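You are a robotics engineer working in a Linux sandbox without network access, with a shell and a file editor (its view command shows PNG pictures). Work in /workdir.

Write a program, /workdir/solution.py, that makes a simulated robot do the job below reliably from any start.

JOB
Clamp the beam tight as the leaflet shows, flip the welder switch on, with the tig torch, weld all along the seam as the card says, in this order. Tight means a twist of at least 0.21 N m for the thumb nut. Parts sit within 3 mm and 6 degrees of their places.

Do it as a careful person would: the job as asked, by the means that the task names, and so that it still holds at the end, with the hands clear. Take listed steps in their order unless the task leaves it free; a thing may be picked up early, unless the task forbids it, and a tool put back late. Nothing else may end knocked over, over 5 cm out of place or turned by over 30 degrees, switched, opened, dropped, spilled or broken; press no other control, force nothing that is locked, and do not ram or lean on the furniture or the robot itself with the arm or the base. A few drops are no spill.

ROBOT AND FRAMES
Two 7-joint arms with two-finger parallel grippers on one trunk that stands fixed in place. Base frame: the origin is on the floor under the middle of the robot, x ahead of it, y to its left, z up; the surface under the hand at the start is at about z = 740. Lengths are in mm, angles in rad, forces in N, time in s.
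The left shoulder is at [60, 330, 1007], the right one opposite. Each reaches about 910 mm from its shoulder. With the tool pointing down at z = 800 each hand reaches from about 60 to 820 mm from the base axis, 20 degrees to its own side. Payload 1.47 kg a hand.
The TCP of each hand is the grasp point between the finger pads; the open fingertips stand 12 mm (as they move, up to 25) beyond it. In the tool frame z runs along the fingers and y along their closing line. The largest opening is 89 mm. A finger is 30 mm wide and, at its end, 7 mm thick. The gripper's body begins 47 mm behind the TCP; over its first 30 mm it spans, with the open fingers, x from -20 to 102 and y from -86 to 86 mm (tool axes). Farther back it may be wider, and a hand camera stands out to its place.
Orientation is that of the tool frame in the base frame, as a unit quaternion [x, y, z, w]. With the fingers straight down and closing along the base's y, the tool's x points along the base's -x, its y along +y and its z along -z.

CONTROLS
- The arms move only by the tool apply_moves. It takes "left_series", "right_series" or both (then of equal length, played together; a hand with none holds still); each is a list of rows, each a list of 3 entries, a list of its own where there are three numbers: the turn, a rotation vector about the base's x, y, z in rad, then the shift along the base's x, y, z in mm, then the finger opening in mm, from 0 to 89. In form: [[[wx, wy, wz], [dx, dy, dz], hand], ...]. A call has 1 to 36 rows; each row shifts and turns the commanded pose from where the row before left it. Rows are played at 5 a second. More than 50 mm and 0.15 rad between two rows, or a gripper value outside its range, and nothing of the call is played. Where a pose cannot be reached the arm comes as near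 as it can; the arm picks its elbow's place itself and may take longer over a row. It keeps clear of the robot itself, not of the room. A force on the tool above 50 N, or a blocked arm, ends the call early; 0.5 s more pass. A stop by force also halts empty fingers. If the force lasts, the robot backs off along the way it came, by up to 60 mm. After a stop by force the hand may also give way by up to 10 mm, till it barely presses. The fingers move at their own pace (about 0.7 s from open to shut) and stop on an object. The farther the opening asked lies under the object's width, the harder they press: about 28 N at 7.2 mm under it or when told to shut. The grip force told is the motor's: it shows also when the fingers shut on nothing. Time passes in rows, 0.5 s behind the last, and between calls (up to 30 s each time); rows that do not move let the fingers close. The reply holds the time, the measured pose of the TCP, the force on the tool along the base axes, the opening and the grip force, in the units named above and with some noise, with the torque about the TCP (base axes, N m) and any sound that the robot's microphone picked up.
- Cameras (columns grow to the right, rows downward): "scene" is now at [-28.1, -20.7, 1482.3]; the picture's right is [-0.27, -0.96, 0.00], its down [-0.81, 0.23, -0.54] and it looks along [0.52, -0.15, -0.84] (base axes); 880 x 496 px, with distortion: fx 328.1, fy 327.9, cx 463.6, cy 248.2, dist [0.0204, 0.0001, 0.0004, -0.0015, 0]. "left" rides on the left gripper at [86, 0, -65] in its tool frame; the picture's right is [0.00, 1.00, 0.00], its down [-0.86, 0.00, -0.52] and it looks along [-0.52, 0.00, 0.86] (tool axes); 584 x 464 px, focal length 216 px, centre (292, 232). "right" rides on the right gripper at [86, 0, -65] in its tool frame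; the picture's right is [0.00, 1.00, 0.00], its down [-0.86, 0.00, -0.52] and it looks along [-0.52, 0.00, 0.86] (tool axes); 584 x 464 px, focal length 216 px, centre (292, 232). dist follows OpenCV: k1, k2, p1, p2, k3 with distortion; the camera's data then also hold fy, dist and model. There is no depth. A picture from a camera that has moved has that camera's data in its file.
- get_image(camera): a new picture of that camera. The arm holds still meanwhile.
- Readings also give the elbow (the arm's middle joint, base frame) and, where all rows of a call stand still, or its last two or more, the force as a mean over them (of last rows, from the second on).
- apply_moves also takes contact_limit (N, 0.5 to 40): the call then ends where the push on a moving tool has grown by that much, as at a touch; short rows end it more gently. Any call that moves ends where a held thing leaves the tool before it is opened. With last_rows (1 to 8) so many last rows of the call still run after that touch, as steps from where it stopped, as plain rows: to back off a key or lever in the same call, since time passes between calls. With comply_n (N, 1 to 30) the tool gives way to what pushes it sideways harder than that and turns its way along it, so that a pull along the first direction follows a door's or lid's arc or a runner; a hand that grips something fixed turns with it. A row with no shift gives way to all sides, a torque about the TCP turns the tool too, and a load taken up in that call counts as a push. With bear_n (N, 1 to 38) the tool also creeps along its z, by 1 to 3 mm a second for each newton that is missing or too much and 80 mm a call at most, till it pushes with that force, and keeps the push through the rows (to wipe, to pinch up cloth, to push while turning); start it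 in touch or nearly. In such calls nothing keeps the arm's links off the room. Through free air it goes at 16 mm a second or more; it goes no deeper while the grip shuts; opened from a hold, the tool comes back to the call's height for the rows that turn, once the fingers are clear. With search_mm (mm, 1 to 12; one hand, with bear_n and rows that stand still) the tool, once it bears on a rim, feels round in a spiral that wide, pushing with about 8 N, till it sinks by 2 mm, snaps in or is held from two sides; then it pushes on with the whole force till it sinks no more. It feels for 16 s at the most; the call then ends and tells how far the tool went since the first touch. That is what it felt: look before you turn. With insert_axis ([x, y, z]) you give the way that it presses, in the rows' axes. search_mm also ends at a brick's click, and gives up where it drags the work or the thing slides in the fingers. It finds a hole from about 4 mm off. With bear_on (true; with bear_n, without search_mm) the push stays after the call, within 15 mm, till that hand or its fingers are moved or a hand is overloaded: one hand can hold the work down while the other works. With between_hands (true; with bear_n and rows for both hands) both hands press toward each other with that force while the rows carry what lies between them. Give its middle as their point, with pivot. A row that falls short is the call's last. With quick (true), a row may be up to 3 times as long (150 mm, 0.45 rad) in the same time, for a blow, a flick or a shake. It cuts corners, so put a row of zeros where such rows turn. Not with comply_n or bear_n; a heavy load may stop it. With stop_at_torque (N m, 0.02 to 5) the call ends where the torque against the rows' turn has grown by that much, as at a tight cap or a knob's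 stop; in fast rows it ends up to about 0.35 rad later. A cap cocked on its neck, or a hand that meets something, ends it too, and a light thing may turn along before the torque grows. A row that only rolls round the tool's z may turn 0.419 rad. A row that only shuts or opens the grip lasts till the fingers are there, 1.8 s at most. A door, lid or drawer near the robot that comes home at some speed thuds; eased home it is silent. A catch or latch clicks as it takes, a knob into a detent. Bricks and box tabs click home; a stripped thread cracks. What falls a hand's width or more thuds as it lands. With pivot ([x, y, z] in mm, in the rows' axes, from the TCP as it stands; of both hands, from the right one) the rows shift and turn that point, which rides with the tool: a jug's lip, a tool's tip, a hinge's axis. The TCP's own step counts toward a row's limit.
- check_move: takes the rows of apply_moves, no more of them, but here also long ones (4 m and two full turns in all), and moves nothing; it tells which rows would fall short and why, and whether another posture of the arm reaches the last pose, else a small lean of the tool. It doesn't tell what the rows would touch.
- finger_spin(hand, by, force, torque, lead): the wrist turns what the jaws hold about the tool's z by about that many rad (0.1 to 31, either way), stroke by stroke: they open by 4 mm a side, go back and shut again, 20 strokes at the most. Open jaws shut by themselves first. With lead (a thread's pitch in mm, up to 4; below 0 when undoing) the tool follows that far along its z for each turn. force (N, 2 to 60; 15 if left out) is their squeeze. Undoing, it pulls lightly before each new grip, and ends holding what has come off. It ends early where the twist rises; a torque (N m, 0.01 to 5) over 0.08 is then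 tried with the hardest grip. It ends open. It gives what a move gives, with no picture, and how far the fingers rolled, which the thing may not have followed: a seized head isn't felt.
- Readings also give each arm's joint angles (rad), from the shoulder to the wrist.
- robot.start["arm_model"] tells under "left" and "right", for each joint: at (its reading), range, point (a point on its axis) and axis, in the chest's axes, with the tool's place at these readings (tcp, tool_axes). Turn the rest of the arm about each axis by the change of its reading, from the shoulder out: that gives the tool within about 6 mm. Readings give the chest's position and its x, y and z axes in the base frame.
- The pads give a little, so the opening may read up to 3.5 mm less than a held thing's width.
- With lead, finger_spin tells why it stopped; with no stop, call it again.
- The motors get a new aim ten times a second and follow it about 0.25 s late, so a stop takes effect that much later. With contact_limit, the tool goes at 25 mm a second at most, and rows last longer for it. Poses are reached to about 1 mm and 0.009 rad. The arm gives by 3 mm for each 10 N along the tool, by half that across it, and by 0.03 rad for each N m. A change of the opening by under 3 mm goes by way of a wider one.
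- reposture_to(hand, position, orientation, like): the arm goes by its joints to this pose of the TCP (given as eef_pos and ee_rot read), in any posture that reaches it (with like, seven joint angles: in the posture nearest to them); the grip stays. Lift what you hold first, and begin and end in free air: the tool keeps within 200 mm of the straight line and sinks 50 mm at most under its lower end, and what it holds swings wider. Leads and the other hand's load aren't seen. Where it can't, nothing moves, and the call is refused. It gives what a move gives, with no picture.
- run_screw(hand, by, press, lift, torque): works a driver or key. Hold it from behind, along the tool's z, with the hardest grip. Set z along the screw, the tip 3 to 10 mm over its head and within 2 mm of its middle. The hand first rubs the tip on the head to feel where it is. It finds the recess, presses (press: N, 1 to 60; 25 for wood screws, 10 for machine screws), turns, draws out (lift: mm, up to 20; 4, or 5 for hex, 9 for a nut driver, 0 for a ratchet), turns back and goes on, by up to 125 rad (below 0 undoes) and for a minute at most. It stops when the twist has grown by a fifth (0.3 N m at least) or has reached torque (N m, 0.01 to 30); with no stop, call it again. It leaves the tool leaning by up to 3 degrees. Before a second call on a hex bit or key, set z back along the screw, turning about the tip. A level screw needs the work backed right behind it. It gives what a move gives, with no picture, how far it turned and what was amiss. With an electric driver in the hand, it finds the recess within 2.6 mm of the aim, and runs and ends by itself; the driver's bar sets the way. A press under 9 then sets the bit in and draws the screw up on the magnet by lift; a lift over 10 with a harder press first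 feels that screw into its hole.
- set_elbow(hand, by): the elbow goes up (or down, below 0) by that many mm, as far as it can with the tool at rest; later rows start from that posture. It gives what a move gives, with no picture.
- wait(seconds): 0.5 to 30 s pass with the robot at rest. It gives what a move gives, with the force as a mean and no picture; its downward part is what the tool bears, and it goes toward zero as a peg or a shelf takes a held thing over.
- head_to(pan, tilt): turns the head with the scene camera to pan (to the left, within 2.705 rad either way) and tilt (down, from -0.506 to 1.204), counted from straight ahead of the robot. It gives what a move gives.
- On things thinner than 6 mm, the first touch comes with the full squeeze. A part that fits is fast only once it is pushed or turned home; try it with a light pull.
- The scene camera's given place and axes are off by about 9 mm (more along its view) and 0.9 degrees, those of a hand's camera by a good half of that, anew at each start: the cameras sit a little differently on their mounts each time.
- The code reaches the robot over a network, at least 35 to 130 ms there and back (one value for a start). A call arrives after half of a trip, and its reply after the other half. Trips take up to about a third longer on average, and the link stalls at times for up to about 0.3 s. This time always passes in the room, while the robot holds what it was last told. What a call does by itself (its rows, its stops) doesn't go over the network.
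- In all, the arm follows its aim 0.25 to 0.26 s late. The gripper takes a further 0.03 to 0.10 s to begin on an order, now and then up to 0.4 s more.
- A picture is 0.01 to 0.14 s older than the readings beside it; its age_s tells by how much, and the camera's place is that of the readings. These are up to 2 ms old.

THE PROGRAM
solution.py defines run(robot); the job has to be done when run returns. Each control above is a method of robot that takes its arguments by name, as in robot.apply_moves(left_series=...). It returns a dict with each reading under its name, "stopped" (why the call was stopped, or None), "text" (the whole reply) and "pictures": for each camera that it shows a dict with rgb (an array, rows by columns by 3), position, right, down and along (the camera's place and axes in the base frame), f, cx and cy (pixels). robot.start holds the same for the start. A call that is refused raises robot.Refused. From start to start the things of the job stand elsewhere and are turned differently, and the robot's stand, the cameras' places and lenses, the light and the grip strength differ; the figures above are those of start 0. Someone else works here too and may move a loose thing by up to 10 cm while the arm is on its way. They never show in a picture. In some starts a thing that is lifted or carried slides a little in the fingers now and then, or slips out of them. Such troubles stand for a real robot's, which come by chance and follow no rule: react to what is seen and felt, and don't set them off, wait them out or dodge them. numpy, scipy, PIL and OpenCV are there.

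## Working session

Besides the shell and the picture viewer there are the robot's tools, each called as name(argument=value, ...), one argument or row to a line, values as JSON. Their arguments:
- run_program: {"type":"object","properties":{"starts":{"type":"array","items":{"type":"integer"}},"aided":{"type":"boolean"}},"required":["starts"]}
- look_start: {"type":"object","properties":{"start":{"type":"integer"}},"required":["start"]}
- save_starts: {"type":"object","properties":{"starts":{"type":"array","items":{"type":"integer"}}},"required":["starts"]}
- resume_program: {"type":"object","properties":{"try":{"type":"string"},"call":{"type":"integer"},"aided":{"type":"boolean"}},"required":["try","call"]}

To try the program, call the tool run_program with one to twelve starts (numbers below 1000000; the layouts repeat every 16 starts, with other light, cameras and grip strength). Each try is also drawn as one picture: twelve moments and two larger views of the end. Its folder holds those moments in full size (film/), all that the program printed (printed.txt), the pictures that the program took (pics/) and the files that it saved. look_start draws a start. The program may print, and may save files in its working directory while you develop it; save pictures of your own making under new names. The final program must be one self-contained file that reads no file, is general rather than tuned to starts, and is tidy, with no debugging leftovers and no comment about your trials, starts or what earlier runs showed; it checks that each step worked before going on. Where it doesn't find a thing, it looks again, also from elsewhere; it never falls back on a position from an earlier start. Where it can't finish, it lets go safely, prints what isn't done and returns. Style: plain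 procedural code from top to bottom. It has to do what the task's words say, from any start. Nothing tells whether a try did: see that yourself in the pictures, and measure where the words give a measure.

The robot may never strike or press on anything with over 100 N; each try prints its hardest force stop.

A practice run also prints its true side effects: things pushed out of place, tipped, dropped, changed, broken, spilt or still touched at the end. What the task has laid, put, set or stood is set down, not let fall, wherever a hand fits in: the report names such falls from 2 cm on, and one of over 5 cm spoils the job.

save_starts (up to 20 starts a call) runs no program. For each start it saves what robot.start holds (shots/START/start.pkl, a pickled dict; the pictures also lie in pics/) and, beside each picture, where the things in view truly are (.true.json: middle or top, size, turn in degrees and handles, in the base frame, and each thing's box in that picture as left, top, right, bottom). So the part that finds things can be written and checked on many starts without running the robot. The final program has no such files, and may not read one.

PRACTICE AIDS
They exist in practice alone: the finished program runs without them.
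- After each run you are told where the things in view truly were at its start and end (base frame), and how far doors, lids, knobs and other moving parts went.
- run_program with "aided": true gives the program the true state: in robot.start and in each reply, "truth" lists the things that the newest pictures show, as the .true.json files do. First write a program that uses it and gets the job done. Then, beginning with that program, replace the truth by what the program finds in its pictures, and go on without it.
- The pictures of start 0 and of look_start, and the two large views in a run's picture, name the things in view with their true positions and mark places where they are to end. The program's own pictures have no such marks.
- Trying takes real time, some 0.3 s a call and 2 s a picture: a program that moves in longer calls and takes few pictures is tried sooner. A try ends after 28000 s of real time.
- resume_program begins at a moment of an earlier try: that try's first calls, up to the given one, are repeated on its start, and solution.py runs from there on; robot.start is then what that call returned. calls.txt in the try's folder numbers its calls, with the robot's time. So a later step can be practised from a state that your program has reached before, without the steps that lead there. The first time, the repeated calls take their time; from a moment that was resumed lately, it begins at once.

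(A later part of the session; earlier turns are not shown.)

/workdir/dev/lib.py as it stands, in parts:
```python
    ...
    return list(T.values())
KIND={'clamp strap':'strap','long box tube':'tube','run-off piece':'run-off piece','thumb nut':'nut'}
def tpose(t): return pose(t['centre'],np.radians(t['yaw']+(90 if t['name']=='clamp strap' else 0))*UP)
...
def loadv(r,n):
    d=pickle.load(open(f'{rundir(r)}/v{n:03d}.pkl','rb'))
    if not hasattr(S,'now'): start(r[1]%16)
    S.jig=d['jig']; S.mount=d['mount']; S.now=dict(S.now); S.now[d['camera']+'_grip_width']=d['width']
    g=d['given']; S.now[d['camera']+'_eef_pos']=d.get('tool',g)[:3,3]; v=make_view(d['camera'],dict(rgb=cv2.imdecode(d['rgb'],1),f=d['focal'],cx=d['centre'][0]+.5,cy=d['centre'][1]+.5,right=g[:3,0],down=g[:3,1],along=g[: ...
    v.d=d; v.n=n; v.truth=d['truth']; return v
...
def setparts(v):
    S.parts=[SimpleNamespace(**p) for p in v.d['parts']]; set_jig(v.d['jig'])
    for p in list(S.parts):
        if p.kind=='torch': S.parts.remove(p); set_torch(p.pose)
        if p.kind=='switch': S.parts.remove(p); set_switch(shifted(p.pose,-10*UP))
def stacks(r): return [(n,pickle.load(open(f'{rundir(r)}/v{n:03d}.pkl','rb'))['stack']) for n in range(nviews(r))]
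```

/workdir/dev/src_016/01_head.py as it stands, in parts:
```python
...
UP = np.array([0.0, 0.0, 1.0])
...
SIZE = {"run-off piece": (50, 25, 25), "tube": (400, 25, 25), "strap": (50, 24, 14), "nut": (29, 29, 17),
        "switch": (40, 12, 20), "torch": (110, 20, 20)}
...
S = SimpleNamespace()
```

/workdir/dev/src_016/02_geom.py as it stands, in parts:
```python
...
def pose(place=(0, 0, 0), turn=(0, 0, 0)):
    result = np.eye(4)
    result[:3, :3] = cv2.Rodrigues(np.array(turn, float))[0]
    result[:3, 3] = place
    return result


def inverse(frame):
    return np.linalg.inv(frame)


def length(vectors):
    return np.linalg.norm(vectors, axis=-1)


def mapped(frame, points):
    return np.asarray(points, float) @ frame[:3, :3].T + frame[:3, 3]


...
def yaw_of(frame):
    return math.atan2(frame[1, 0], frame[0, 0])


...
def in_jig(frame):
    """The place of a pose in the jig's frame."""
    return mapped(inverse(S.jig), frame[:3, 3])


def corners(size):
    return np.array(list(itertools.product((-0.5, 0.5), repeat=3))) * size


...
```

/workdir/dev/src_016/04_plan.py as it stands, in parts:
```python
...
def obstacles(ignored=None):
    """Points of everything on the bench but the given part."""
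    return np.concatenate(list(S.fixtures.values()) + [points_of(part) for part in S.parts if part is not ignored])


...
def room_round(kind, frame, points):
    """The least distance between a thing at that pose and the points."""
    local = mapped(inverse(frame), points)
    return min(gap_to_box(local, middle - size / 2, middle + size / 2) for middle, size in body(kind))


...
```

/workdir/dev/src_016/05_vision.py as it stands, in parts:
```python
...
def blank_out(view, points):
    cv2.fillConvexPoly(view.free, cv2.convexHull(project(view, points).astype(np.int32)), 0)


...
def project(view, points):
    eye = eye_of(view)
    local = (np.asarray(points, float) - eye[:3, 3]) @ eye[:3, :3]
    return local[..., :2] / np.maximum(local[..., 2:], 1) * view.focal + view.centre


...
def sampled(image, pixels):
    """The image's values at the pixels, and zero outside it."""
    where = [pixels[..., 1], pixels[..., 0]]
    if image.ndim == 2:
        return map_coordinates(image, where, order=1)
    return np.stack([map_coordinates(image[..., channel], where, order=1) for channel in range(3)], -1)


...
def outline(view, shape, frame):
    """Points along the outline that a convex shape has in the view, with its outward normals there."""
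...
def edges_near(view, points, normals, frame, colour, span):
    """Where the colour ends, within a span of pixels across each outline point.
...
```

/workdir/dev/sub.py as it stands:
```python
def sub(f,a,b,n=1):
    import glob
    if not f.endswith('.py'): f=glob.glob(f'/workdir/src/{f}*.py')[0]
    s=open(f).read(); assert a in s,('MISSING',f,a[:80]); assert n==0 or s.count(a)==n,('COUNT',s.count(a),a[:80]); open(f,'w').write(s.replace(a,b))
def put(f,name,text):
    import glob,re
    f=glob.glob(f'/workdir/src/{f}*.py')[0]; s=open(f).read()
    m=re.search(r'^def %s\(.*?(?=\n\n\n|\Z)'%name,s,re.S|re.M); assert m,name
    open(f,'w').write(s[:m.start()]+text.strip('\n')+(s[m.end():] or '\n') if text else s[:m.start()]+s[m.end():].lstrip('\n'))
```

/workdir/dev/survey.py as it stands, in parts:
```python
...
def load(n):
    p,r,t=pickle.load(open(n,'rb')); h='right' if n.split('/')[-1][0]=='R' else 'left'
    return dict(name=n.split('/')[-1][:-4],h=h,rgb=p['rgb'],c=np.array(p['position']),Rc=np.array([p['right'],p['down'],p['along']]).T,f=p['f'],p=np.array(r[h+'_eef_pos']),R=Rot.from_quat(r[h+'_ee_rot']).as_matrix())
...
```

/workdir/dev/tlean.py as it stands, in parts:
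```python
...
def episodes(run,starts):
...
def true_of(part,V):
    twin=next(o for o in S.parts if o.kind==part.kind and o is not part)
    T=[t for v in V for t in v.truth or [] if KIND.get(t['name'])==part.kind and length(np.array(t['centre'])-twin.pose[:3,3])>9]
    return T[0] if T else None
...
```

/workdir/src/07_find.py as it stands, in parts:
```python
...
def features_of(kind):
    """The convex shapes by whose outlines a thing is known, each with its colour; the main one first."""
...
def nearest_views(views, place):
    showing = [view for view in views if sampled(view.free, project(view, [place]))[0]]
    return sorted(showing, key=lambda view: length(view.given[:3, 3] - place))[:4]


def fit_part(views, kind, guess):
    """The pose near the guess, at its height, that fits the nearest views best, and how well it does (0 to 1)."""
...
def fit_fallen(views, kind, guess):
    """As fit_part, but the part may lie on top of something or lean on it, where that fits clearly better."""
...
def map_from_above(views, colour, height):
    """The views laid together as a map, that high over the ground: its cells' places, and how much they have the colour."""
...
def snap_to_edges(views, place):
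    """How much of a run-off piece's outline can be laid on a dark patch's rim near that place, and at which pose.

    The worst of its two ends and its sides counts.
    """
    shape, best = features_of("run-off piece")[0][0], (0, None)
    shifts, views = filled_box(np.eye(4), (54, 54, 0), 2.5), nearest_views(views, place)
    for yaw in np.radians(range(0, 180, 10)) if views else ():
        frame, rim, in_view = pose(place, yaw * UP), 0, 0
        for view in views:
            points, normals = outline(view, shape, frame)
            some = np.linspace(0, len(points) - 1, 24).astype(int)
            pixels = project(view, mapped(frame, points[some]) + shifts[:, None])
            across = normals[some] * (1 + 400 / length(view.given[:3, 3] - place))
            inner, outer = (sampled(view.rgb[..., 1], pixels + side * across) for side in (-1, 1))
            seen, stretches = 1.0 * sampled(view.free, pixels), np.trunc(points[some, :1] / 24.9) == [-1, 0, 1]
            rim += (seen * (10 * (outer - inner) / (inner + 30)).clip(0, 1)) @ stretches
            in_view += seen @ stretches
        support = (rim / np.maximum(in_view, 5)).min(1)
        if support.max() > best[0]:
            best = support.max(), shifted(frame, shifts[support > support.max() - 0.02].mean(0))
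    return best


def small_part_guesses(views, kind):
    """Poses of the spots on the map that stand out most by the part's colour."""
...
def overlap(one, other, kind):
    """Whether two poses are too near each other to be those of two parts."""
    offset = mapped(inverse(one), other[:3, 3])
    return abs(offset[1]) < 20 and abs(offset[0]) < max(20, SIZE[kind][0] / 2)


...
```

View /workdir/v/a.png

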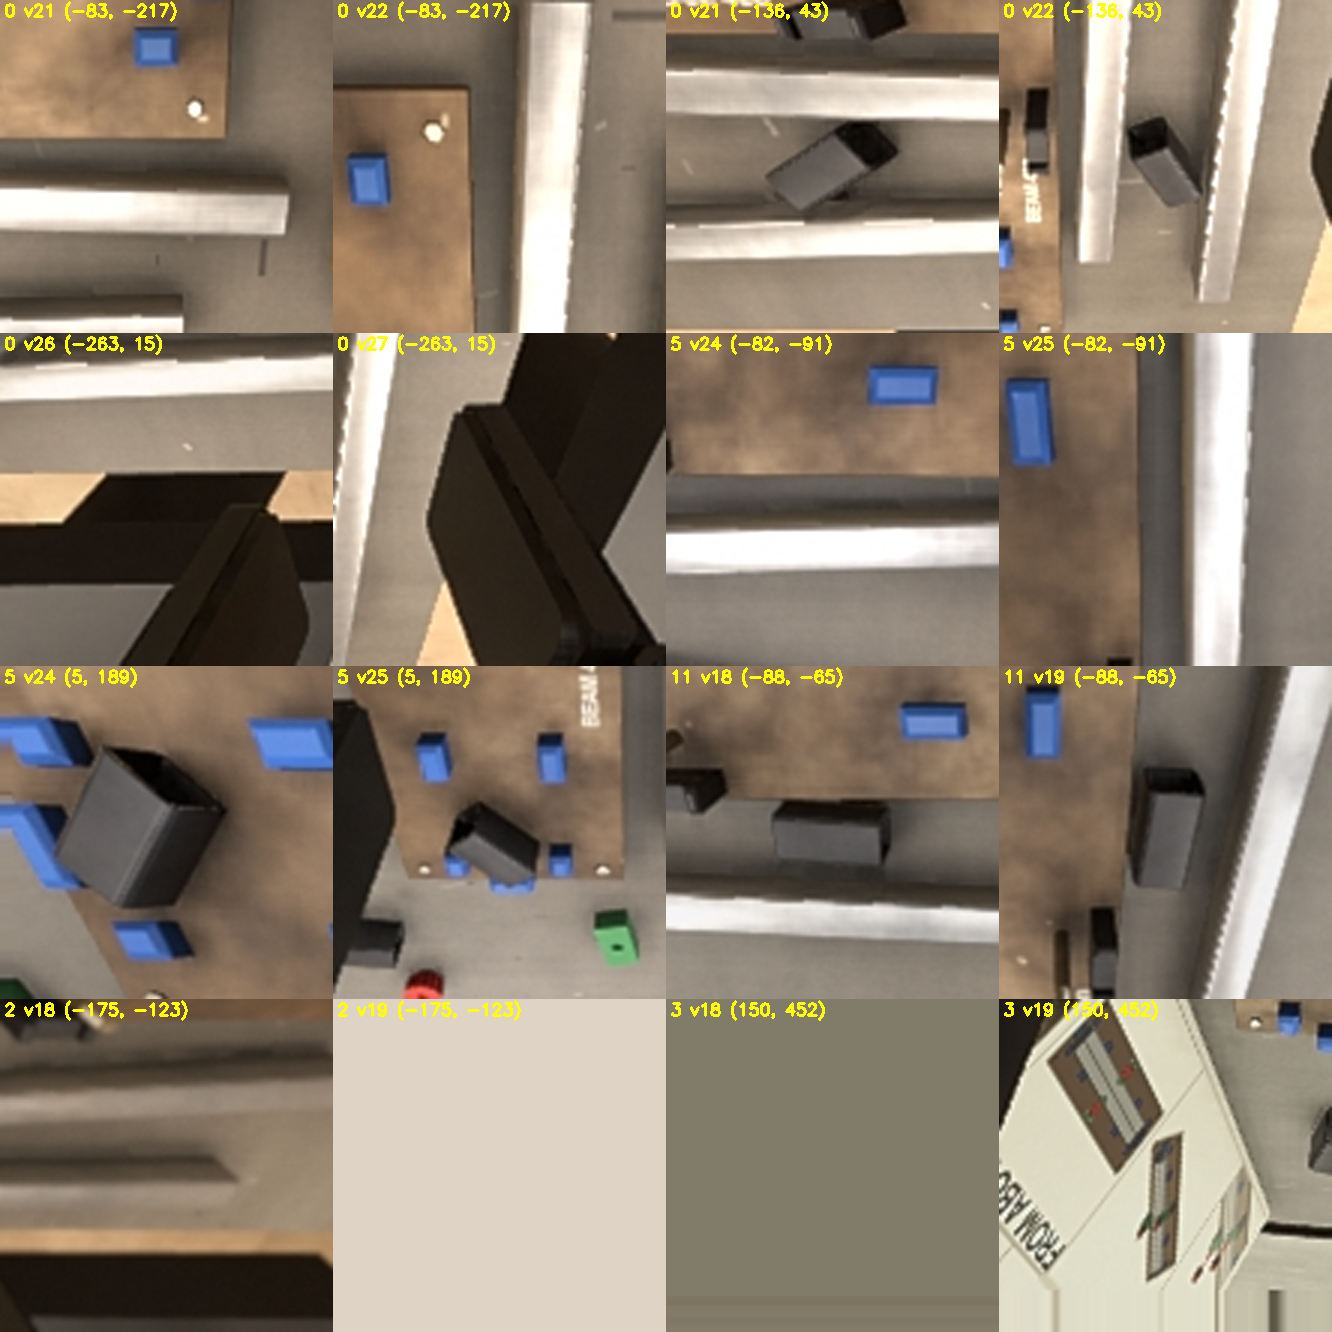

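```bash
cd /workdir/dev; cat > t2.py <<'E'
import lib
from tlean import *
def ends(views,frame):
    shape=features_of('run-off piece')[0][0]; hit=np.zeros(3); tot=np.zeros(3)
    for v in nearest_views(views,frame[:3,3]):
        P,N=outline(v,shape,frame); g=np.trunc(P[:,0]/24.9)
        for k in (-1,0,1):
            if (g==k).sum()<1: continue
            e=edges_near(v,P[g==k],N[g==k],frame,'dark',2)
            hit[k+1]+=len(e[0]); tot[k+1]+=e[3]
    return hit/np.maximum(tot,5)
R=[]
for run,starts in ((21,[0,1,2,3,4,5,6,7,9,10,11,13]),(15,[0,1,2,4,6,9,10,11])):
 for s in starts:
  n=0
  for s,part,V in episodes(run,[s]):
    if part.kind!='run-off piece': continue
    n+=1
    if n>4: break
    t=true_of(part,V)
    if not t: continue
    twin = next(other for other in S.parts if other.kind == part.kind and other is not part)
    as_left = pose(part.pose[:3, 3], yaw_of(part.pose) * UP)
    for v in V: blank_out(v, mapped(twin.pose, corners(SIZE[part.kind])))
    views=V[:2]; kind=part.kind
    guesses = [as_left, *small_part_guesses(views, kind)]
    fits = [fit_fallen(views, kind, guess) for guess in guesses if in_jig(guess)[1] > in_jig(S.torch.pose)[1] + 20]
    fits=sorted(fits,key=lambda f:-f[1]); out=[]
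    for f,sc in fits:
        if sc>0.55 and not any(overlap(o,f,kind) for o,_ in out): out.append((f,sc))
    real=[o for o in out if length(o[0][:3,3]-t['centre'])<12]; ph=[o for o in out if length(o[0][:3,3]-t['centre'])>=12]
    if not real: T=tpose(t); print('   MISSED: snap',snap_to_edges(views,T[:3,3])[0],'fit',fit_fallen(views,kind,T)[1],ends(views,T))
    print(run,s,V[0].n,'real',[('%.2f'%sc,ends(views,f)) for f,sc in real],'phantom',' '.join('%s%.2f/%.2f'%(in_jig(f)[:2].round() if ends(views,f).min()>.45 else '',sc,ends(views,f).min()) for f,sc in ph),flush=True)
E
python3 t2.py
```

```text
   MISSED: snap 0.7332942611698446 fit 0.6481481481481481 [0.62 0.88 1.  ]
21 0 18 real [] phantom 0.70/0.42
21 0 21 real [('0.62', array([1.  , 1.  , 0.82]))] phantom 0.69/0.09
21 0 24 real [('0.63', array([1.  , 0.95, 0.79]))] phantom 0.67/0.18
   MISSED: snap 0.7618449399104485 fit 0.7 [0.57 0.92 1.  ]
21 0 26 real [] phantom 0.70/0.40 0.63/0.08 0.57/0.40
21 1 18 real [('0.98', array([1.  , 1.  , 0.96]))] phantom [-172.   23.]0.72/0.80 [-173.  -35.]0.63/0.55 [ -4. 273.]0.61/0.91 [ -3. 230.]0.60/0.75
21 1 23 real [('0.97', array([1., 1., 1.]))] phantom [-114.  -95.]0.68/0.79 [-172.   34.]0.67/0.64 [-169. -130.]0.64/0.73 0.61/0.30 [-121.   61.]0.60/0.64
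21 2 18 real [('1.00', array([1., 1., 1.]))] phantom [-175. -123.]0.76/0.67 [-100. -110.]0.71/0.77 0.66/0.42 [ -96. -140.]0.60/0.46 0.58/0.11
21 2 23 real [('0.88', array([1.  , 0.96, 0.92]))] phantom [-175. -118.]0.74/0.58 [-106.  -28.]0.70/0.58 0.62/0.08
21 3 18 real [('0.94', array([1., 1., 1.]))] phantom 0.85/0.00 [187. 281.]0.70/0.69 [-200.   85.]0.62/0.62 0.56/0.25
21 3 23 real [('0.97', array([1., 1., 1.]))] phantom 0.75/0.20 [-106. -140.]0.71/0.88 [-206. -125.]0.69/0.83 0.66/0.38 [-206. -191.]0.62/0.93 [-127.   24.]0.61/0.73 0.61/0.38
21 4 18 real [('0.94', array([1., 1., 1.]))] phantom 0.58/0.35 0.57/0.42
21 4 23 real [('0.99', array([1., 1., 1.]))] phantom [-194.  -21.]0.66/0.71 0.56/0.31
21 5 18 real [('0.99', array([1., 1., 1.]))] phantom [-176.   -6.]0.76/0.82 [-87. 104.]0.70/0.64 [ -82. -105.]0.66/0.67 0.60/0.42 0.57/0.14 [-145.  168.]0.56/0.56
   MISSED: snap 0.7279994948343798 fit 0.7350427350427351 [1.   0.82 0.86]
21 5 21 real [] phantom [-84. -93.]0.66/0.50
21 5 24 real [('0.74', array([1.  , 0.93, 0.97]))] phantom 0.68/0.23
21 5 27 real [('0.70', array([1.  , 0.92, 0.97]))] phantom 0.68/0.18
21 6 18 real [('0.77', array([1.  , 0.93, 0.85]))] phantom [-156.  128.]0.69/0.60
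21 6 23 real [('1.00', array([1., 1., 1.]))] phantom [233. 541.]0.65/0.67 [-162.  100.]0.62/0.62 [-178.  -35.]0.60/0.56
21 7 18 real [('0.97', array([1., 1., 1.]))] phantom [-155.   36.]0.69/0.60 0.60/0.20
21 7 22 real [('0.71', array([1.  , 0.92, 1.  ]))] phantom [-152.  123.]0.64/0.79 0.62/0.33 [-154.   49.]0.62/0.58 0.60/0.00 0.60/0.24
21 7 28 real [('1.00', array([1., 1., 1.]))] phantom [-155.   63.]0.61/0.62 0.57/0.29
21 9 18 real [('0.68', array([1.  , 0.91, 0.85]))] phantom 
21 9 21 real [('0.74', array([0.86, 1.  , 0.96]))] phantom [-156. -179.]0.56/0.50
21 9 24 real [('0.74', array([0.89, 1.  , 0.93]))] phantom 
21 9 26 real [('0.69', array([0.83, 1.  , 0.81]))] phantom 
21 10 18 real [('0.96', array([0.96, 0.99, 1.  ]))] phantom 0.64/0.40
21 10 23 real [('0.99', array([1., 1., 1.]))] phantom [-185.   42.]0.66/0.64 0.62/0.31 [-188.   92.]0.57/0.55
   MISSED: snap 0.7157033952799711 fit 0.5478260869565217 [0.96 0.53 0.85]
21 11 18 real [] phantom 0.60/0.33
   MISSED: snap 0.6650793624656468 fit 0.748876404494382 [1.   0.95 1.  ]
21 11 22 real [] phantom 
21 11 34 real [('1.00', array([1., 1., 1.]))] phantom 
21 13 18 real [('0.75', array([1., 1., 1.]))] phantom [-177. -226.]0.68/0.55
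21 13 24 real [('0.98', array([1., 1., 1.]))] phantom [-178. -218.]0.77/0.87 [-179. -129.]0.70/0.67 [-106. -191.]0.62/0.70 [-180.  -46.]0.55/0.50
15 0 18 real [('0.63', array([0.85, 1.  , 1.  ]))] phantom [ -82. -180.]0.72/0.57 0.69/0.36
15 0 21 real [('0.75', array([1., 1., 1.]))] phantom 
15 1 18 real [('0.99', array([1., 1., 1.]))] phantom [ -4. 275.]0.64/0.91 [ -3. 230.]0.61/0.80 0.61/0.33
15 1 23 real [('0.99', array([1., 1., 1.]))] phantom [-116.  -66.]0.69/0.86 0.62/0.44 0.59/0.20 [-113. -143.]0.59/0.56 [-176. -120.]0.56/0.57
   MISSED: snap 0.7150564304104557 fit 0.671875 [1.   0.73 0.89]
15 2 18 real [] phantom 
15 2 25 real [('0.95', array([0.96, 1.  , 1.  ]))] phantom [-170.    3.]0.68/0.59 [-119.  147.]0.68/0.54 [-173.  107.]0.62/0.57 0.57/0.43
15 2 28 real [('0.92', array([0.93, 0.99, 1.  ]))] phantom [-176. -118.]0.70/0.64 0.67/0.42 0.60/0.00 0.58/0.25
15 4 18 real [('0.83', array([0.88, 1.  , 1.  ]))] phantom [-109.  434.]0.62/0.70 [-180.    8.]0.60/0.55 [-189.  -39.]0.57/0.48
15 4 23 real [('0.99', array([1., 1., 1.]))] phantom [-180.   18.]0.66/0.54 [-214. -190.]0.62/0.69 [-205. -127.]0.56/0.64 [-108.  104.]0.56/0.50
15 6 18 real [('0.99', array([1.  , 0.99, 1.  ]))] phantom [-158.   87.]0.70/0.67 [-109.  326.]0.60/0.90 [-155.  113.]0.58/0.60 [-263.  346.]0.58/0.53
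15 6 23 real [('0.99', array([1., 1., 1.]))] phantom [-103.   54.]0.69/0.55 0.65/0.27 [-178.  -44.]0.63/0.67
15 9 18 real [('0.97', array([1.  , 0.95, 1.  ]))] phantom 
15 9 23 real [('0.99', array([1., 1., 1.]))] phantom [-166. -131.]0.66/0.80 [-189.  135.]0.66/0.50 [-163. -100.]0.60/0.62 0.60/0.43 [-181.   24.]0.56/0.75
15 10 18 real [('0.99', array([1., 1., 1.]))] phantom [-178.  -29.]0.62/0.71 [-104.  177.]0.59/0.56 [-190.   85.]0.56/0.83
15 10 21 real [('0.87', array([0.88, 1.  , 1.  ]))] phantom 
15 10 26 real [('0.98', array([1., 1., 1.]))] phantom [-184.   28.]0.62/0.45
15 11 18 real [('0.98', array([1.  , 0.99, 1.  ]))] phantom 0.64/0.20 [-106.   85.]0.58/0.46
15 11 23 real [('1.00', array([1., 1., 1.]))] phantom 
```

```bash
cd /workdir/dev; cat > t2.py <<'E'
import lib
from tlean import *
def support(views,frame,gain):
    shape=features_of('run-off piece')[0][0]; rim=in_view=0; place=frame[:3,3]
    for view in nearest_views(views,place):
            points, normals = outline(view, shape, frame)
            some = np.linspace(0, len(points) - 1, 24).astype(int)
            pixels = project(view, mapped(frame, points[some]))
            across = normals[some] * (1 + 400 / length(view.given[:3, 3] - place))
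            inner, outer = (sampled(view.rgb[..., 1], pixels + side * across) for side in (-1, 1))
            seen, stretches = 1.0 * sampled(view.free, pixels), np.trunc(points[some, :1] / 24.9) == [-1, 0, 1]
            rim += (seen * (gain * (outer - inner) / (inner + 30)).clip(0, 1)) @ stretches
            in_view += seen @ stretches
    return (rim / np.maximum(in_view, 5)).min()
R=[]
for run,starts in ((21,[0,1,2,3,4,5,6,7,9,10,11,13]),(15,[0,1,2,4,6,9,10,11])):
 for s in starts:
  n=0
  for s,part,V in episodes(run,[s]):
    if part.kind!='run-off piece': continue
    n+=1
    if n>4: break
    t=true_of(part,V)
    if not t: continue
    twin = next(other for other in S.parts if other.kind == part.kind and other is not part)
    as_left = pose(part.pose[:3, 3], yaw_of(part.pose) * UP)
    for v in V: blank_out(v, mapped(twin.pose, corners(SIZE[part.kind])))
    views=V[:2]; kind=part.kind
    guesses = [as_left, tpose(t), *small_part_guesses(views, kind)]
    fits = [fit_fallen(views, kind, guess) for guess in guesses if in_jig(guess)[1] > in_jig(S.torch.pose)[1] + 20]
    fits=sorted(fits,key=lambda f:-f[1]); out=[]
    for f,sc in fits:
        if sc>0.5 and not any(overlap(o,f,kind) for o,_ in out): out.append((f,sc))
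    pts=obstacles(part)
    for f,sc in out: R.append((run,s,V[0].n,length(f[:3,3]-t['centre'])<12,sc,*[support(views,f,g) for g in (10,5,3)],room_round(kind,f,pts),*in_jig(f)))
R=np.array(R,float); np.save('/tmp/R.npy',R)
print(R[R[:,3]==1][np.argsort(R[R[:,3]==1][:,6])][:22]); P=R[R[:,3]==0]; print(len(P)); print(P[np.argsort(-P[:,6])][:15])
E
python3 t2.py
```

```text
[[  21.      5.     21.      1.      0.74    0.3     0.26    0.23   -0.5     4.83  189.51   24.  ]
 [  15.      0.     18.      1.      0.65    0.34    0.29    0.28   -0.62 -137.81   99.52   21.36]
 [  21.      9.     26.      1.      0.74    0.43    0.34    0.27   -1.2   -87.4    70.89   12.  ]
 [  21.      0.     24.      1.      0.71    0.54    0.44    0.37    1.12 -137.11   44.66   12.  ]
 [  21.      0.     18.      1.      0.65    0.55    0.46    0.39    0.75 -137.16   44.41   12.  ]
 [  21.      0.     26.      1.      0.7     0.58    0.49    0.37    1.7  -136.71   44.74   12.  ]
 [  21.     11.     18.      1.      0.55    0.52    0.52    0.52    3.58  -88.25  -64.64   12.  ]
 [  21.      9.     18.      1.      0.68    0.55    0.55    0.48   -1.86  -87.62   61.59   12.5 ]
 [  21.      0.     21.      1.      0.68    0.69    0.58    0.5     1.29 -137.37   44.85   12.  ]
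 [  15.      2.     18.      1.      0.67    0.63    0.59    0.58   -0.5    -5.47 -138.94   24.  ]
 [  21.      9.     24.      1.      0.74    0.67    0.6     0.54    0.06  -83.91   56.97   21.64]
 [  21.      6.     18.      1.      0.77    0.72    0.61    0.52   -0.5    41.25   59.58   24.  ]
 [  21.      1.     18.      1.      0.98    0.78    0.62    0.52   -0.5    -7.42  -84.12   24.  ]
 [  21.      3.     18.      1.      0.94    0.7     0.62    0.55    0.    -59.95  -90.56   24.5 ]
 [  15.     10.     21.      1.      0.87    0.7     0.67    0.63   -0.5   -49.86   84.22   24.  ]
 [  15.      2.     28.      1.      0.92    0.8     0.67    0.53    0.      6.37  176.33   24.5 ]
 [  21.     10.     18.      1.      0.96    0.83    0.7     0.59   19.02  -13.17  289.14   12.5 ]
 [  15.      4.     18.      1.      0.84    0.74    0.71    0.65   -0.5    -2.01 -182.78   24.  ]
 [  21.      9.     21.      1.      0.74    0.81    0.72    0.63   -2.28  -84.99   56.64   18.91]
 [  21.      5.     27.      1.      0.71    0.76    0.73    0.71   -0.5     5.2   189.87   24.  ]
 [  21.     11.     22.      1.      0.75    0.86    0.75    0.69   -0.45  -86.51  -64.42   16.17]
 [  15.     11.     18.      1.      0.99    0.77    0.76    0.71   -0.5   -47.56 -162.99   24.  ]]
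144
[[  21.      1.     18.      0.      0.61    0.91    0.77    0.66   -3.93   -3.98  273.17   12.5 ]
 [  21.      5.     18.      0.      0.66    0.8     0.76    0.56   -6.9   -82.01 -104.52   16.72]
 [  15.      6.     18.      0.      0.6     0.77    0.75    0.7   -10.85 -109.19  326.44   12.5 ]
 [  15.      1.     18.      0.      0.64    0.83    0.73    0.69   -5.15   -4.04  274.86   12.5 ]
 [  15.      9.     23.      0.      0.56    0.87    0.73    0.53   -8.33 -180.88   24.37   12.5 ]
 [  21.      5.     18.      0.      0.56    0.8     0.71    0.48   -5.54 -145.02  167.8    12.5 ]
 [  21.     13.     18.      0.      0.68    0.88    0.7     0.52   -8.33 -177.41 -226.08   12.5 ]
 [  21.      6.     18.      0.      0.69    0.78    0.69    0.52   -5.24 -156.28  128.46   12.5 ]
 [  21.      2.     18.      0.      0.76    0.84    0.65    0.43   -8.33 -175.29 -122.86   12.5 ]
 [  15.      1.     23.      0.      0.56    0.7     0.65    0.57  -10.14 -175.88 -120.32   17.21]
 [  15.      9.     23.      0.      0.66    0.73    0.64    0.54   -8.34 -189.39  134.74   14.8 ]
 [  21.     10.     23.      0.      0.54    0.77    0.64    0.44   -9.98 -179.02   -2.81   16.57]
 [  21.      4.     23.      0.      0.66    0.83    0.63    0.42   -8.33 -193.63  -21.09   12.5 ]
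 [  21.     10.     23.      0.      0.51    0.79    0.61    0.48  -10.1  -169.85  -76.09   18.34]
 [  21.     13.     24.      0.      0.55    0.66    0.6     0.48   -8.85 -180.4   -46.23   16.43]]
```

```bash
cd /workdir/dev; python3 -c "
import numpy as np
np.set_printoptions(precision=2,suppress=True,linewidth=200)
R=np.load('/tmp/R.npy'); P=R[(R[:,3]==0)&(R[:,8]>-3.5)]; print(P); print(np.sort(R[R[:,3]==1][:,8])[:6])"
```

```text
[[  21.      0.     26.      0.      0.7     0.45    0.26    0.16   65.15 -263.24   15.4    12.5 ]
 [  21.      1.     23.      0.      0.64    0.4     0.29    0.18   -2.96 -169.22 -129.51   12.5 ]
 [  21.      2.     18.      0.      0.66    0.54    0.29    0.17   -1.65 -168.68  -42.69   12.5 ]
 [  21.      2.     18.      0.      0.58    0.3     0.17    0.1    -3.27 -173.75  119.48   12.5 ]
 [  21.      2.     23.      0.      0.62    0.36    0.2     0.12    0.23 -166.17  -45.46   12.5 ]
 [  21.      3.     18.      0.      0.85    0.      0.      0.     38.03  149.85  451.78   18.72]
 [  21.      3.     18.      0.      0.7     0.62    0.57    0.53    2.44  187.23  281.03   25.95]
 [  21.      3.     23.      0.      0.75    0.2     0.2     0.2    22.3  -277.22  114.25   12.5 ]
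 [  21.      5.     21.      0.      0.53    0.35    0.23    0.18   -3.25  -85.85  109.59   12.5 ]
 [  21.      6.     23.      0.      0.65    0.67    0.52    0.33   -2.2   233.45  540.74   12.5 ]
 [  21.      7.     18.      0.      0.6     0.34    0.27    0.24   -3.1   -86.72 -164.96   12.5 ]
 [  21.      7.     22.      0.      0.6     0.      0.      0.     45.06 -261.57   72.95   21.48]
 [  21.      7.     22.      0.      0.6     0.34    0.27    0.24   -3.07  -86.71 -164.12   12.5 ]
 [  15.      2.     25.      0.      0.68    0.52    0.45    0.33   -3.24 -169.86    3.24   26.86]
 [  15.      2.     25.      0.      0.62    0.47    0.32    0.19   -2.06 -172.6   106.93   12.5 ]
 [  15.      2.     25.      0.      0.57    0.52    0.46    0.41   -3.21 -175.3   183.03   22.43]
 [  15.      2.     28.      0.      0.6     0.41    0.2     0.12    1.52 -166.41  -40.64   12.5 ]
 [  15.      2.     28.      0.      0.58    0.28    0.19    0.11    1.72 -165.58  -68.69   12.5 ]
 [  15.      6.     18.      0.      0.7     0.51    0.36    0.23   -2.75 -158.11   87.07   12.5 ]
 [  15.      6.     18.      0.      0.58    0.59    0.54    0.43   -2.4  -155.49  113.25   12.5 ]
 [  15.      6.     18.      0.      0.58    0.2     0.15    0.13   54.03 -263.15  345.6    12.5 ]
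 [  15.      6.     18.      0.      0.53    0.3     0.15    0.09   -0.11 -165.23  -10.43   12.5 ]
 [  15.      6.     23.      0.      0.65    0.34    0.24    0.14   -0.93 -161.65   39.94   12.5 ]]
[-2.28 -1.9  -1.86 -1.52 -1.2  -0.63]
```

```bash
cd /workdir/dev; cat > t2.py <<'E'
import lib
from tlean import *
for run,s0,n0 in ((21,0,18),(21,0,26),(21,5,21),(21,11,18),(21,11,22),(15,2,18)):
  for s,part,V in episodes(run,[s0]):
    if V[0].n!=n0: continue
    t=true_of(part,V); T=tpose(t); kind=part.kind
    twin = next(other for other in S.parts if other.kind == part.kind and other is not part)
    for v in V: blank_out(v, mapped(twin.pose, corners(SIZE[part.kind])))
    for m in sorted({2,min(4,len(V))}):
      views=V[:m]
      places, shades = map_from_above(views, 'dark', 12.5)
      spots = cv2.GaussianBlur(shades, (0, 0), 3.5) - cv2.GaussianBlur(shades, (0, 0), 9)
      peaks = (spots == cv2.dilate(spots, np.ones((11, 11)))) & (spots > 0.04)
      best = places[peaks][np.argsort(-spots[peaks])]
      print(run,s,n0,m,'true',in_jig(T).round(),round(t['yaw']),len(best))
      for i in np.flatnonzero(length(best-T[:3,3])<38):
        su,f=snap_to_edges(views,best[i]); F,sc=fit_fallen(views,kind,f)
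        print('    rank',i,mapped(inverse(S.jig),best[i]).round(),'snap %.2f'%su,in_jig(f).round(),np.degrees(yaw_of(f)).round(),'fit %.2f'%sc,in_jig(F).round())
E
python3 t2.py
```

```text
21 0 18 2 true [-136.   43.   12.] -61 72
    rank 1 [-129.   21.   12.] snap 0.71 [-139.   33.   12.] 20.0 fit 0.28 [-135.   28.   25.]
21 0 26 2 true [-136.   43.   12.] -61 77
    rank 0 [-129.   21.   12.] snap 0.77 [-139.   27.   12.] 10.0 fit 0.38 [-136.   34.   22.]
21 5 21 2 true [  5. 189.  24.] 130 73
    rank 2 [ 18. 168.  24.] snap 0.77 [ -9. 175.  24.] 130.0 fit 0.44 [-11. 174.  24.]
    rank 36 [-15. 195.  24.] snap 0.71 [-10. 175.  24.] 130.0 fit 0.44 [-11. 174.  24.]
21 11 18 2 true [-88. -65.  12.] 86 73
    rank 11 [-84. -87.  12.] snap 0.71 [-99. -91.  12.] 10.0 fit 0.36 [-99. -80.  15.]
    rank 25 [-111.  -39.   12.] snap 0.70 [-115.  -61.   12.] 100.0 fit 0.56 [-112.  -64.   19.]
21 11 18 3 true [-88. -65.  12.] 86 74
    rank 7 [-84. -87.  12.] snap 0.66 [-99. -89.  12.] 10.0 fit 0.30 [-95. -84.  23.]
    rank 17 [-111.  -39.   12.] snap 0.66 [-116.  -66.   12.] 100.0 fit 0.48 [-112.  -63.   20.]
21 11 22 2 true [-88. -65.  12.] 86 57
    rank 16 [-105.  -54.   12.] snap 0.63 [-88. -65.  12.] 90.0 fit 0.74 [-86. -65.  16.]
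21 11 22 4 true [-88. -65.  12.] 86 46
    rank 7 [-105.  -54.   12.] snap 0.59 [-95. -49.  12.] 160.0 fit 0.46 [-98. -51.  12.]
15 2 18 2 true [  -6. -140.   24.] 64 75
    rank 6 [  -3. -153.   24.] snap 0.75 [ -13. -148.   24.] 130.0 fit 0.33 [ -16. -146.   24.]
15 2 18 4 true [  -6. -140.   24.] 64 75
    rank 4 [  -3. -153.   24.] snap 0.73 [  -5. -138.   24.] 60.0 fit 0.77 [  -6. -139.   24.]
```

```bash
cd /workdir/dev; sed -i 's/^for run,s0,n0 in/src=open("..\/src\/07_find.py").read().replace("(10 * (outer","(%s * (outer"%sys.argv[1]); exec(src,lib.__dict__); snap_to_edges=lib.snap_to_edges\nfor run,s0,n0 in/' t2.py; python3 t2.py 4; python3 t2.py 2.5 | grep rank; ls
```

```text
21 0 18 2 true [-136.   43.   12.] -61 72
    rank 1 [-129.   21.   12.] snap 0.59 [-139.   31.   12.] 30.0 fit 0.33 [-140.   28.   12.]
21 0 26 2 true [-136.   43.   12.] -61 77
    rank 0 [-129.   21.   12.] snap 0.65 [-140.   47.   12.] 130.0 fit 0.47 [-139.   46.   12.]
21 5 21 2 true [  5. 189.  24.] 130 73
    rank 2 [ 18. 168.  24.] snap 0.58 [ -9. 175.  24.] 130.0 fit 0.44 [-11. 174.  24.]
    rank 36 [-15. 195.  24.] snap 0.54 [  4. 189.  24.] 140.0 fit 0.74 [  5. 189.  24.]
21 11 18 2 true [-88. -65.  12.] 86 73
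    rank 11 [-84. -87.  12.] snap 0.57 [-86. -67.  12.] 90.0 fit 0.56 [-88. -65.  12.]
    rank 25 [-111.  -39.   12.] snap 0.56 [-86. -66.  12.] 90.0 fit 0.57 [-88. -65.  12.]
21 11 18 3 true [-88. -65.  12.] 86 74
    rank 7 [-84. -87.  12.] snap 0.51 [-99. -77.  12.] 10.0 fit 0.39 [-98. -77.  12.]
    rank 17 [-111.  -39.   12.] snap 0.47 [-113.  -61.   12.] 90.0 fit 0.47 [-112.  -57.   19.]
21 11 22 2 true [-88. -65.  12.] 86 57
    rank 16 [-105.  -54.   12.] snap 0.56 [-88. -64.  12.] 90.0 fit 0.75 [-87. -64.  16.]
21 11 22 4 true [-88. -65.  12.] 86 46
    rank 7 [-105.  -54.   12.] snap 0.46 [-88. -64.  12.] 90.0 fit 0.64 [-86. -64.  18.]
15 2 18 2 true [  -6. -140.   24.] 64 75
    rank 6 [  -3. -153.   24.] snap 0.59 [  -5. -138.   24.] 60.0 fit 0.67 [  -5. -139.   24.]
15 2 18 4 true [  -6. -140.   24.] 64 75
    rank 4 [  -3. -153.   24.] snap 0.66 [  -5. -138.   24.] 60.0 fit 0.77 [  -6. -139.   24.]
    rank 1 [-129.   21.   12.] snap 0.52 [-139.   31.   12.] 30.0 fit 0.33 [-140.   28.   12.]
    rank 0 [-129.   21.   12.] snap 0.61 [-139.   48.   12.] 130.0 fit 0.50 [-139.   46.   12.]
    rank 2 [ 18. 168.  24.] snap 0.50 [ -9. 173.  24.] 130.0 fit 0.45 [-11. 174.  24.]
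    rank 36 [-15. 195.  24.] snap 0.48 [  5. 190.  24.] 140.0 fit 0.74 [  5. 189.  24.]
    rank 11 [-84. -87.  12.] snap 0.53 [-86. -66.  12.] 90.0 fit 0.57 [-88. -65.  12.]
    rank 25 [-111.  -39.   12.] snap 0.55 [-86. -66.  12.] 90.0 fit 0.57 [-88. -65.  12.]
    rank 7 [-84. -87.  12.] snap 0.46 [-88. -67.  12.] 90.0 fit 0.49 [-88. -65.  12.]
    rank 17 [-111.  -39.   12.] snap 0.42 [-86. -66.  12.] 90.0 fit 0.49 [-88. -65.  12.]
    rank 16 [-105.  -54.   12.] snap 0.48 [-87. -65.  12.] 90.0 fit 0.74 [-86. -65.  16.]
    rank 7 [-105.  -54.   12.] snap 0.39 [-86. -65.  12.] 90.0 fit 0.64 [-86. -64.  18.]
    rank 6 [  -3. -153.   24.] snap 0.56 [  -5. -139.   24.] 60.0 fit 0.67 [  -5. -139.   24.]
    rank 4 [  -3. -153.   24.] snap 0.57 [  -5. -139.   24.] 60.0 fit 0.77 [  -6. -139.   24.]
bead.py
cal6.npy
drop.py
dv.py
e1.py
e2.py
e3.py
e4.py
good_016.py
held.py
lg
lib.py
log.py
mkres.py
mont.py
nutyaw.py
res.py
slide.py
src_016
strip.py
sub.py
survey.py
survey2.py
t.py
t1.py
t2.py
tbead.py
tcal.py
tfind.py
tipy.py
tlean.py
tplan.py
tplan2.py
tri.py
tsw.py
wander.py
weldpre.py
xlib.py
```

```bash
cd /workdir/dev; python3 - <<'E'
from sub import *
sub('07','(10 * (outer - inner)','(2.5 * (outer - inner)')
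E
cat > t2.py <<'E'
import lib
from tlean import *
for r in eval(sys.argv[1]):
    st=stacks(r); n=[n for n,s in st if 'take' in s][0]
    last=loadv(r,n); V=[loadv(r,k) for k in range(3,n)]; V=[v for v in V if v.camera!='scene']
    setparts(last); S.mount=last.d['mount']; real=[p.pose for p in S.parts if p.kind=='run-off piece']; kind='run-off piece'
    S.parts=[p for p in S.parts if p.kind not in ('tube',kind)]
    places, shades = map_from_above(V, 'dark', 12.5)
    spots = cv2.GaussianBlur(shades, (0, 0), 3.5) - cv2.GaussianBlur(shades, (0, 0), 9)
    peaks = (spots == cv2.dilate(spots, np.ones((11, 11)))) & (spots > 0.04)
    best = places[peaks][np.argsort(-spots[peaks])[:24]]
    out=[]
    for su,f in sorted([snap_to_edges(V,p) for p in best],key=lambda x:-x[0]):
        if su<0.25 or in_jig(f)[1] < in_jig(S.torch.pose)[1] + 20: continue
        F,sc=fit_part(V,kind,f)
        if sc>0.5: out.append('%s %.2f/%.2f/%.0f'%('REAL' if min(length((F-q)[:3,3]) for q in real)<5 else in_jig(F)[:2].round(),su,sc,room_round(kind,F,obstacles())))
    print(r,' | '.join(out),flush=True)
E
python3 t2.py '[(16,s) for s in range(100,112)]' > /tmp/a.txt & python3 t2.py '[(21,s) for s in (0,1,2,3,4,5,6,7,9,10,11,13)]'; wait; cat /tmp/a.txt
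```

```text
(21, 0) REAL 0.82/0.89/80 | REAL 0.65/0.83/46
(21, 1) REAL 0.93/1.00/69 | REAL 0.74/0.93/18
(21, 2) REAL 0.88/0.98/82 | REAL 0.79/0.96/28
(21, 3) REAL 0.86/0.99/26 | REAL 0.82/0.98/57
(21, 4) REAL 0.88/0.94/66 | REAL 0.65/0.93/88
(21, 5) REAL 0.93/0.98/45 | REAL 0.79/0.95/40
(21, 6) REAL 0.94/0.98/35 | REAL 0.85/0.94/23
(21, 7) REAL 0.98/0.84/46 | REAL 0.80/0.95/30
(21, 9) REAL 0.95/1.00/99 | REAL 0.88/0.99/44
(21, 10) REAL 0.91/0.96/48 | REAL 0.69/0.85/99 | [-51. 330.] 0.35/0.51/-9
(21, 11) REAL 0.92/0.87/99 | REAL 0.89/1.00/33 | [-199.  275.] 0.26/0.51/-9
(21, 13) REAL 0.87/0.97/61 | REAL 0.69/0.88/29
(16, 100) REAL 0.89/0.97/66 | REAL 0.88/0.96/87
(16, 101) REAL 0.89/0.99/45 | REAL 0.83/0.95/40
(16, 102) REAL 0.94/1.00/35 | REAL 0.86/0.93/23
(16, 103) REAL 0.98/0.98/45 | REAL 0.82/0.97/30
(16, 104) REAL 0.81/0.96/59 | REAL 0.57/0.89/26
(16, 105) REAL 0.93/1.00/99 | REAL 0.89/0.98/44
(16, 106) REAL 0.77/0.96/99 | REAL 0.76/0.90/49
(16, 107) REAL 0.88/0.99/33 | REAL 0.88/0.92/99
(16, 108) REAL 0.95/1.00/79 | REAL 0.87/0.90/15
(16, 109) REAL 0.87/0.94/60 | REAL 0.71/0.91/29
(16, 110) REAL 0.87/0.95/38 | REAL 0.60/0.95/47
(16, 111) REAL 0.90/0.95/38 | REAL 0.76/0.94/74
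```

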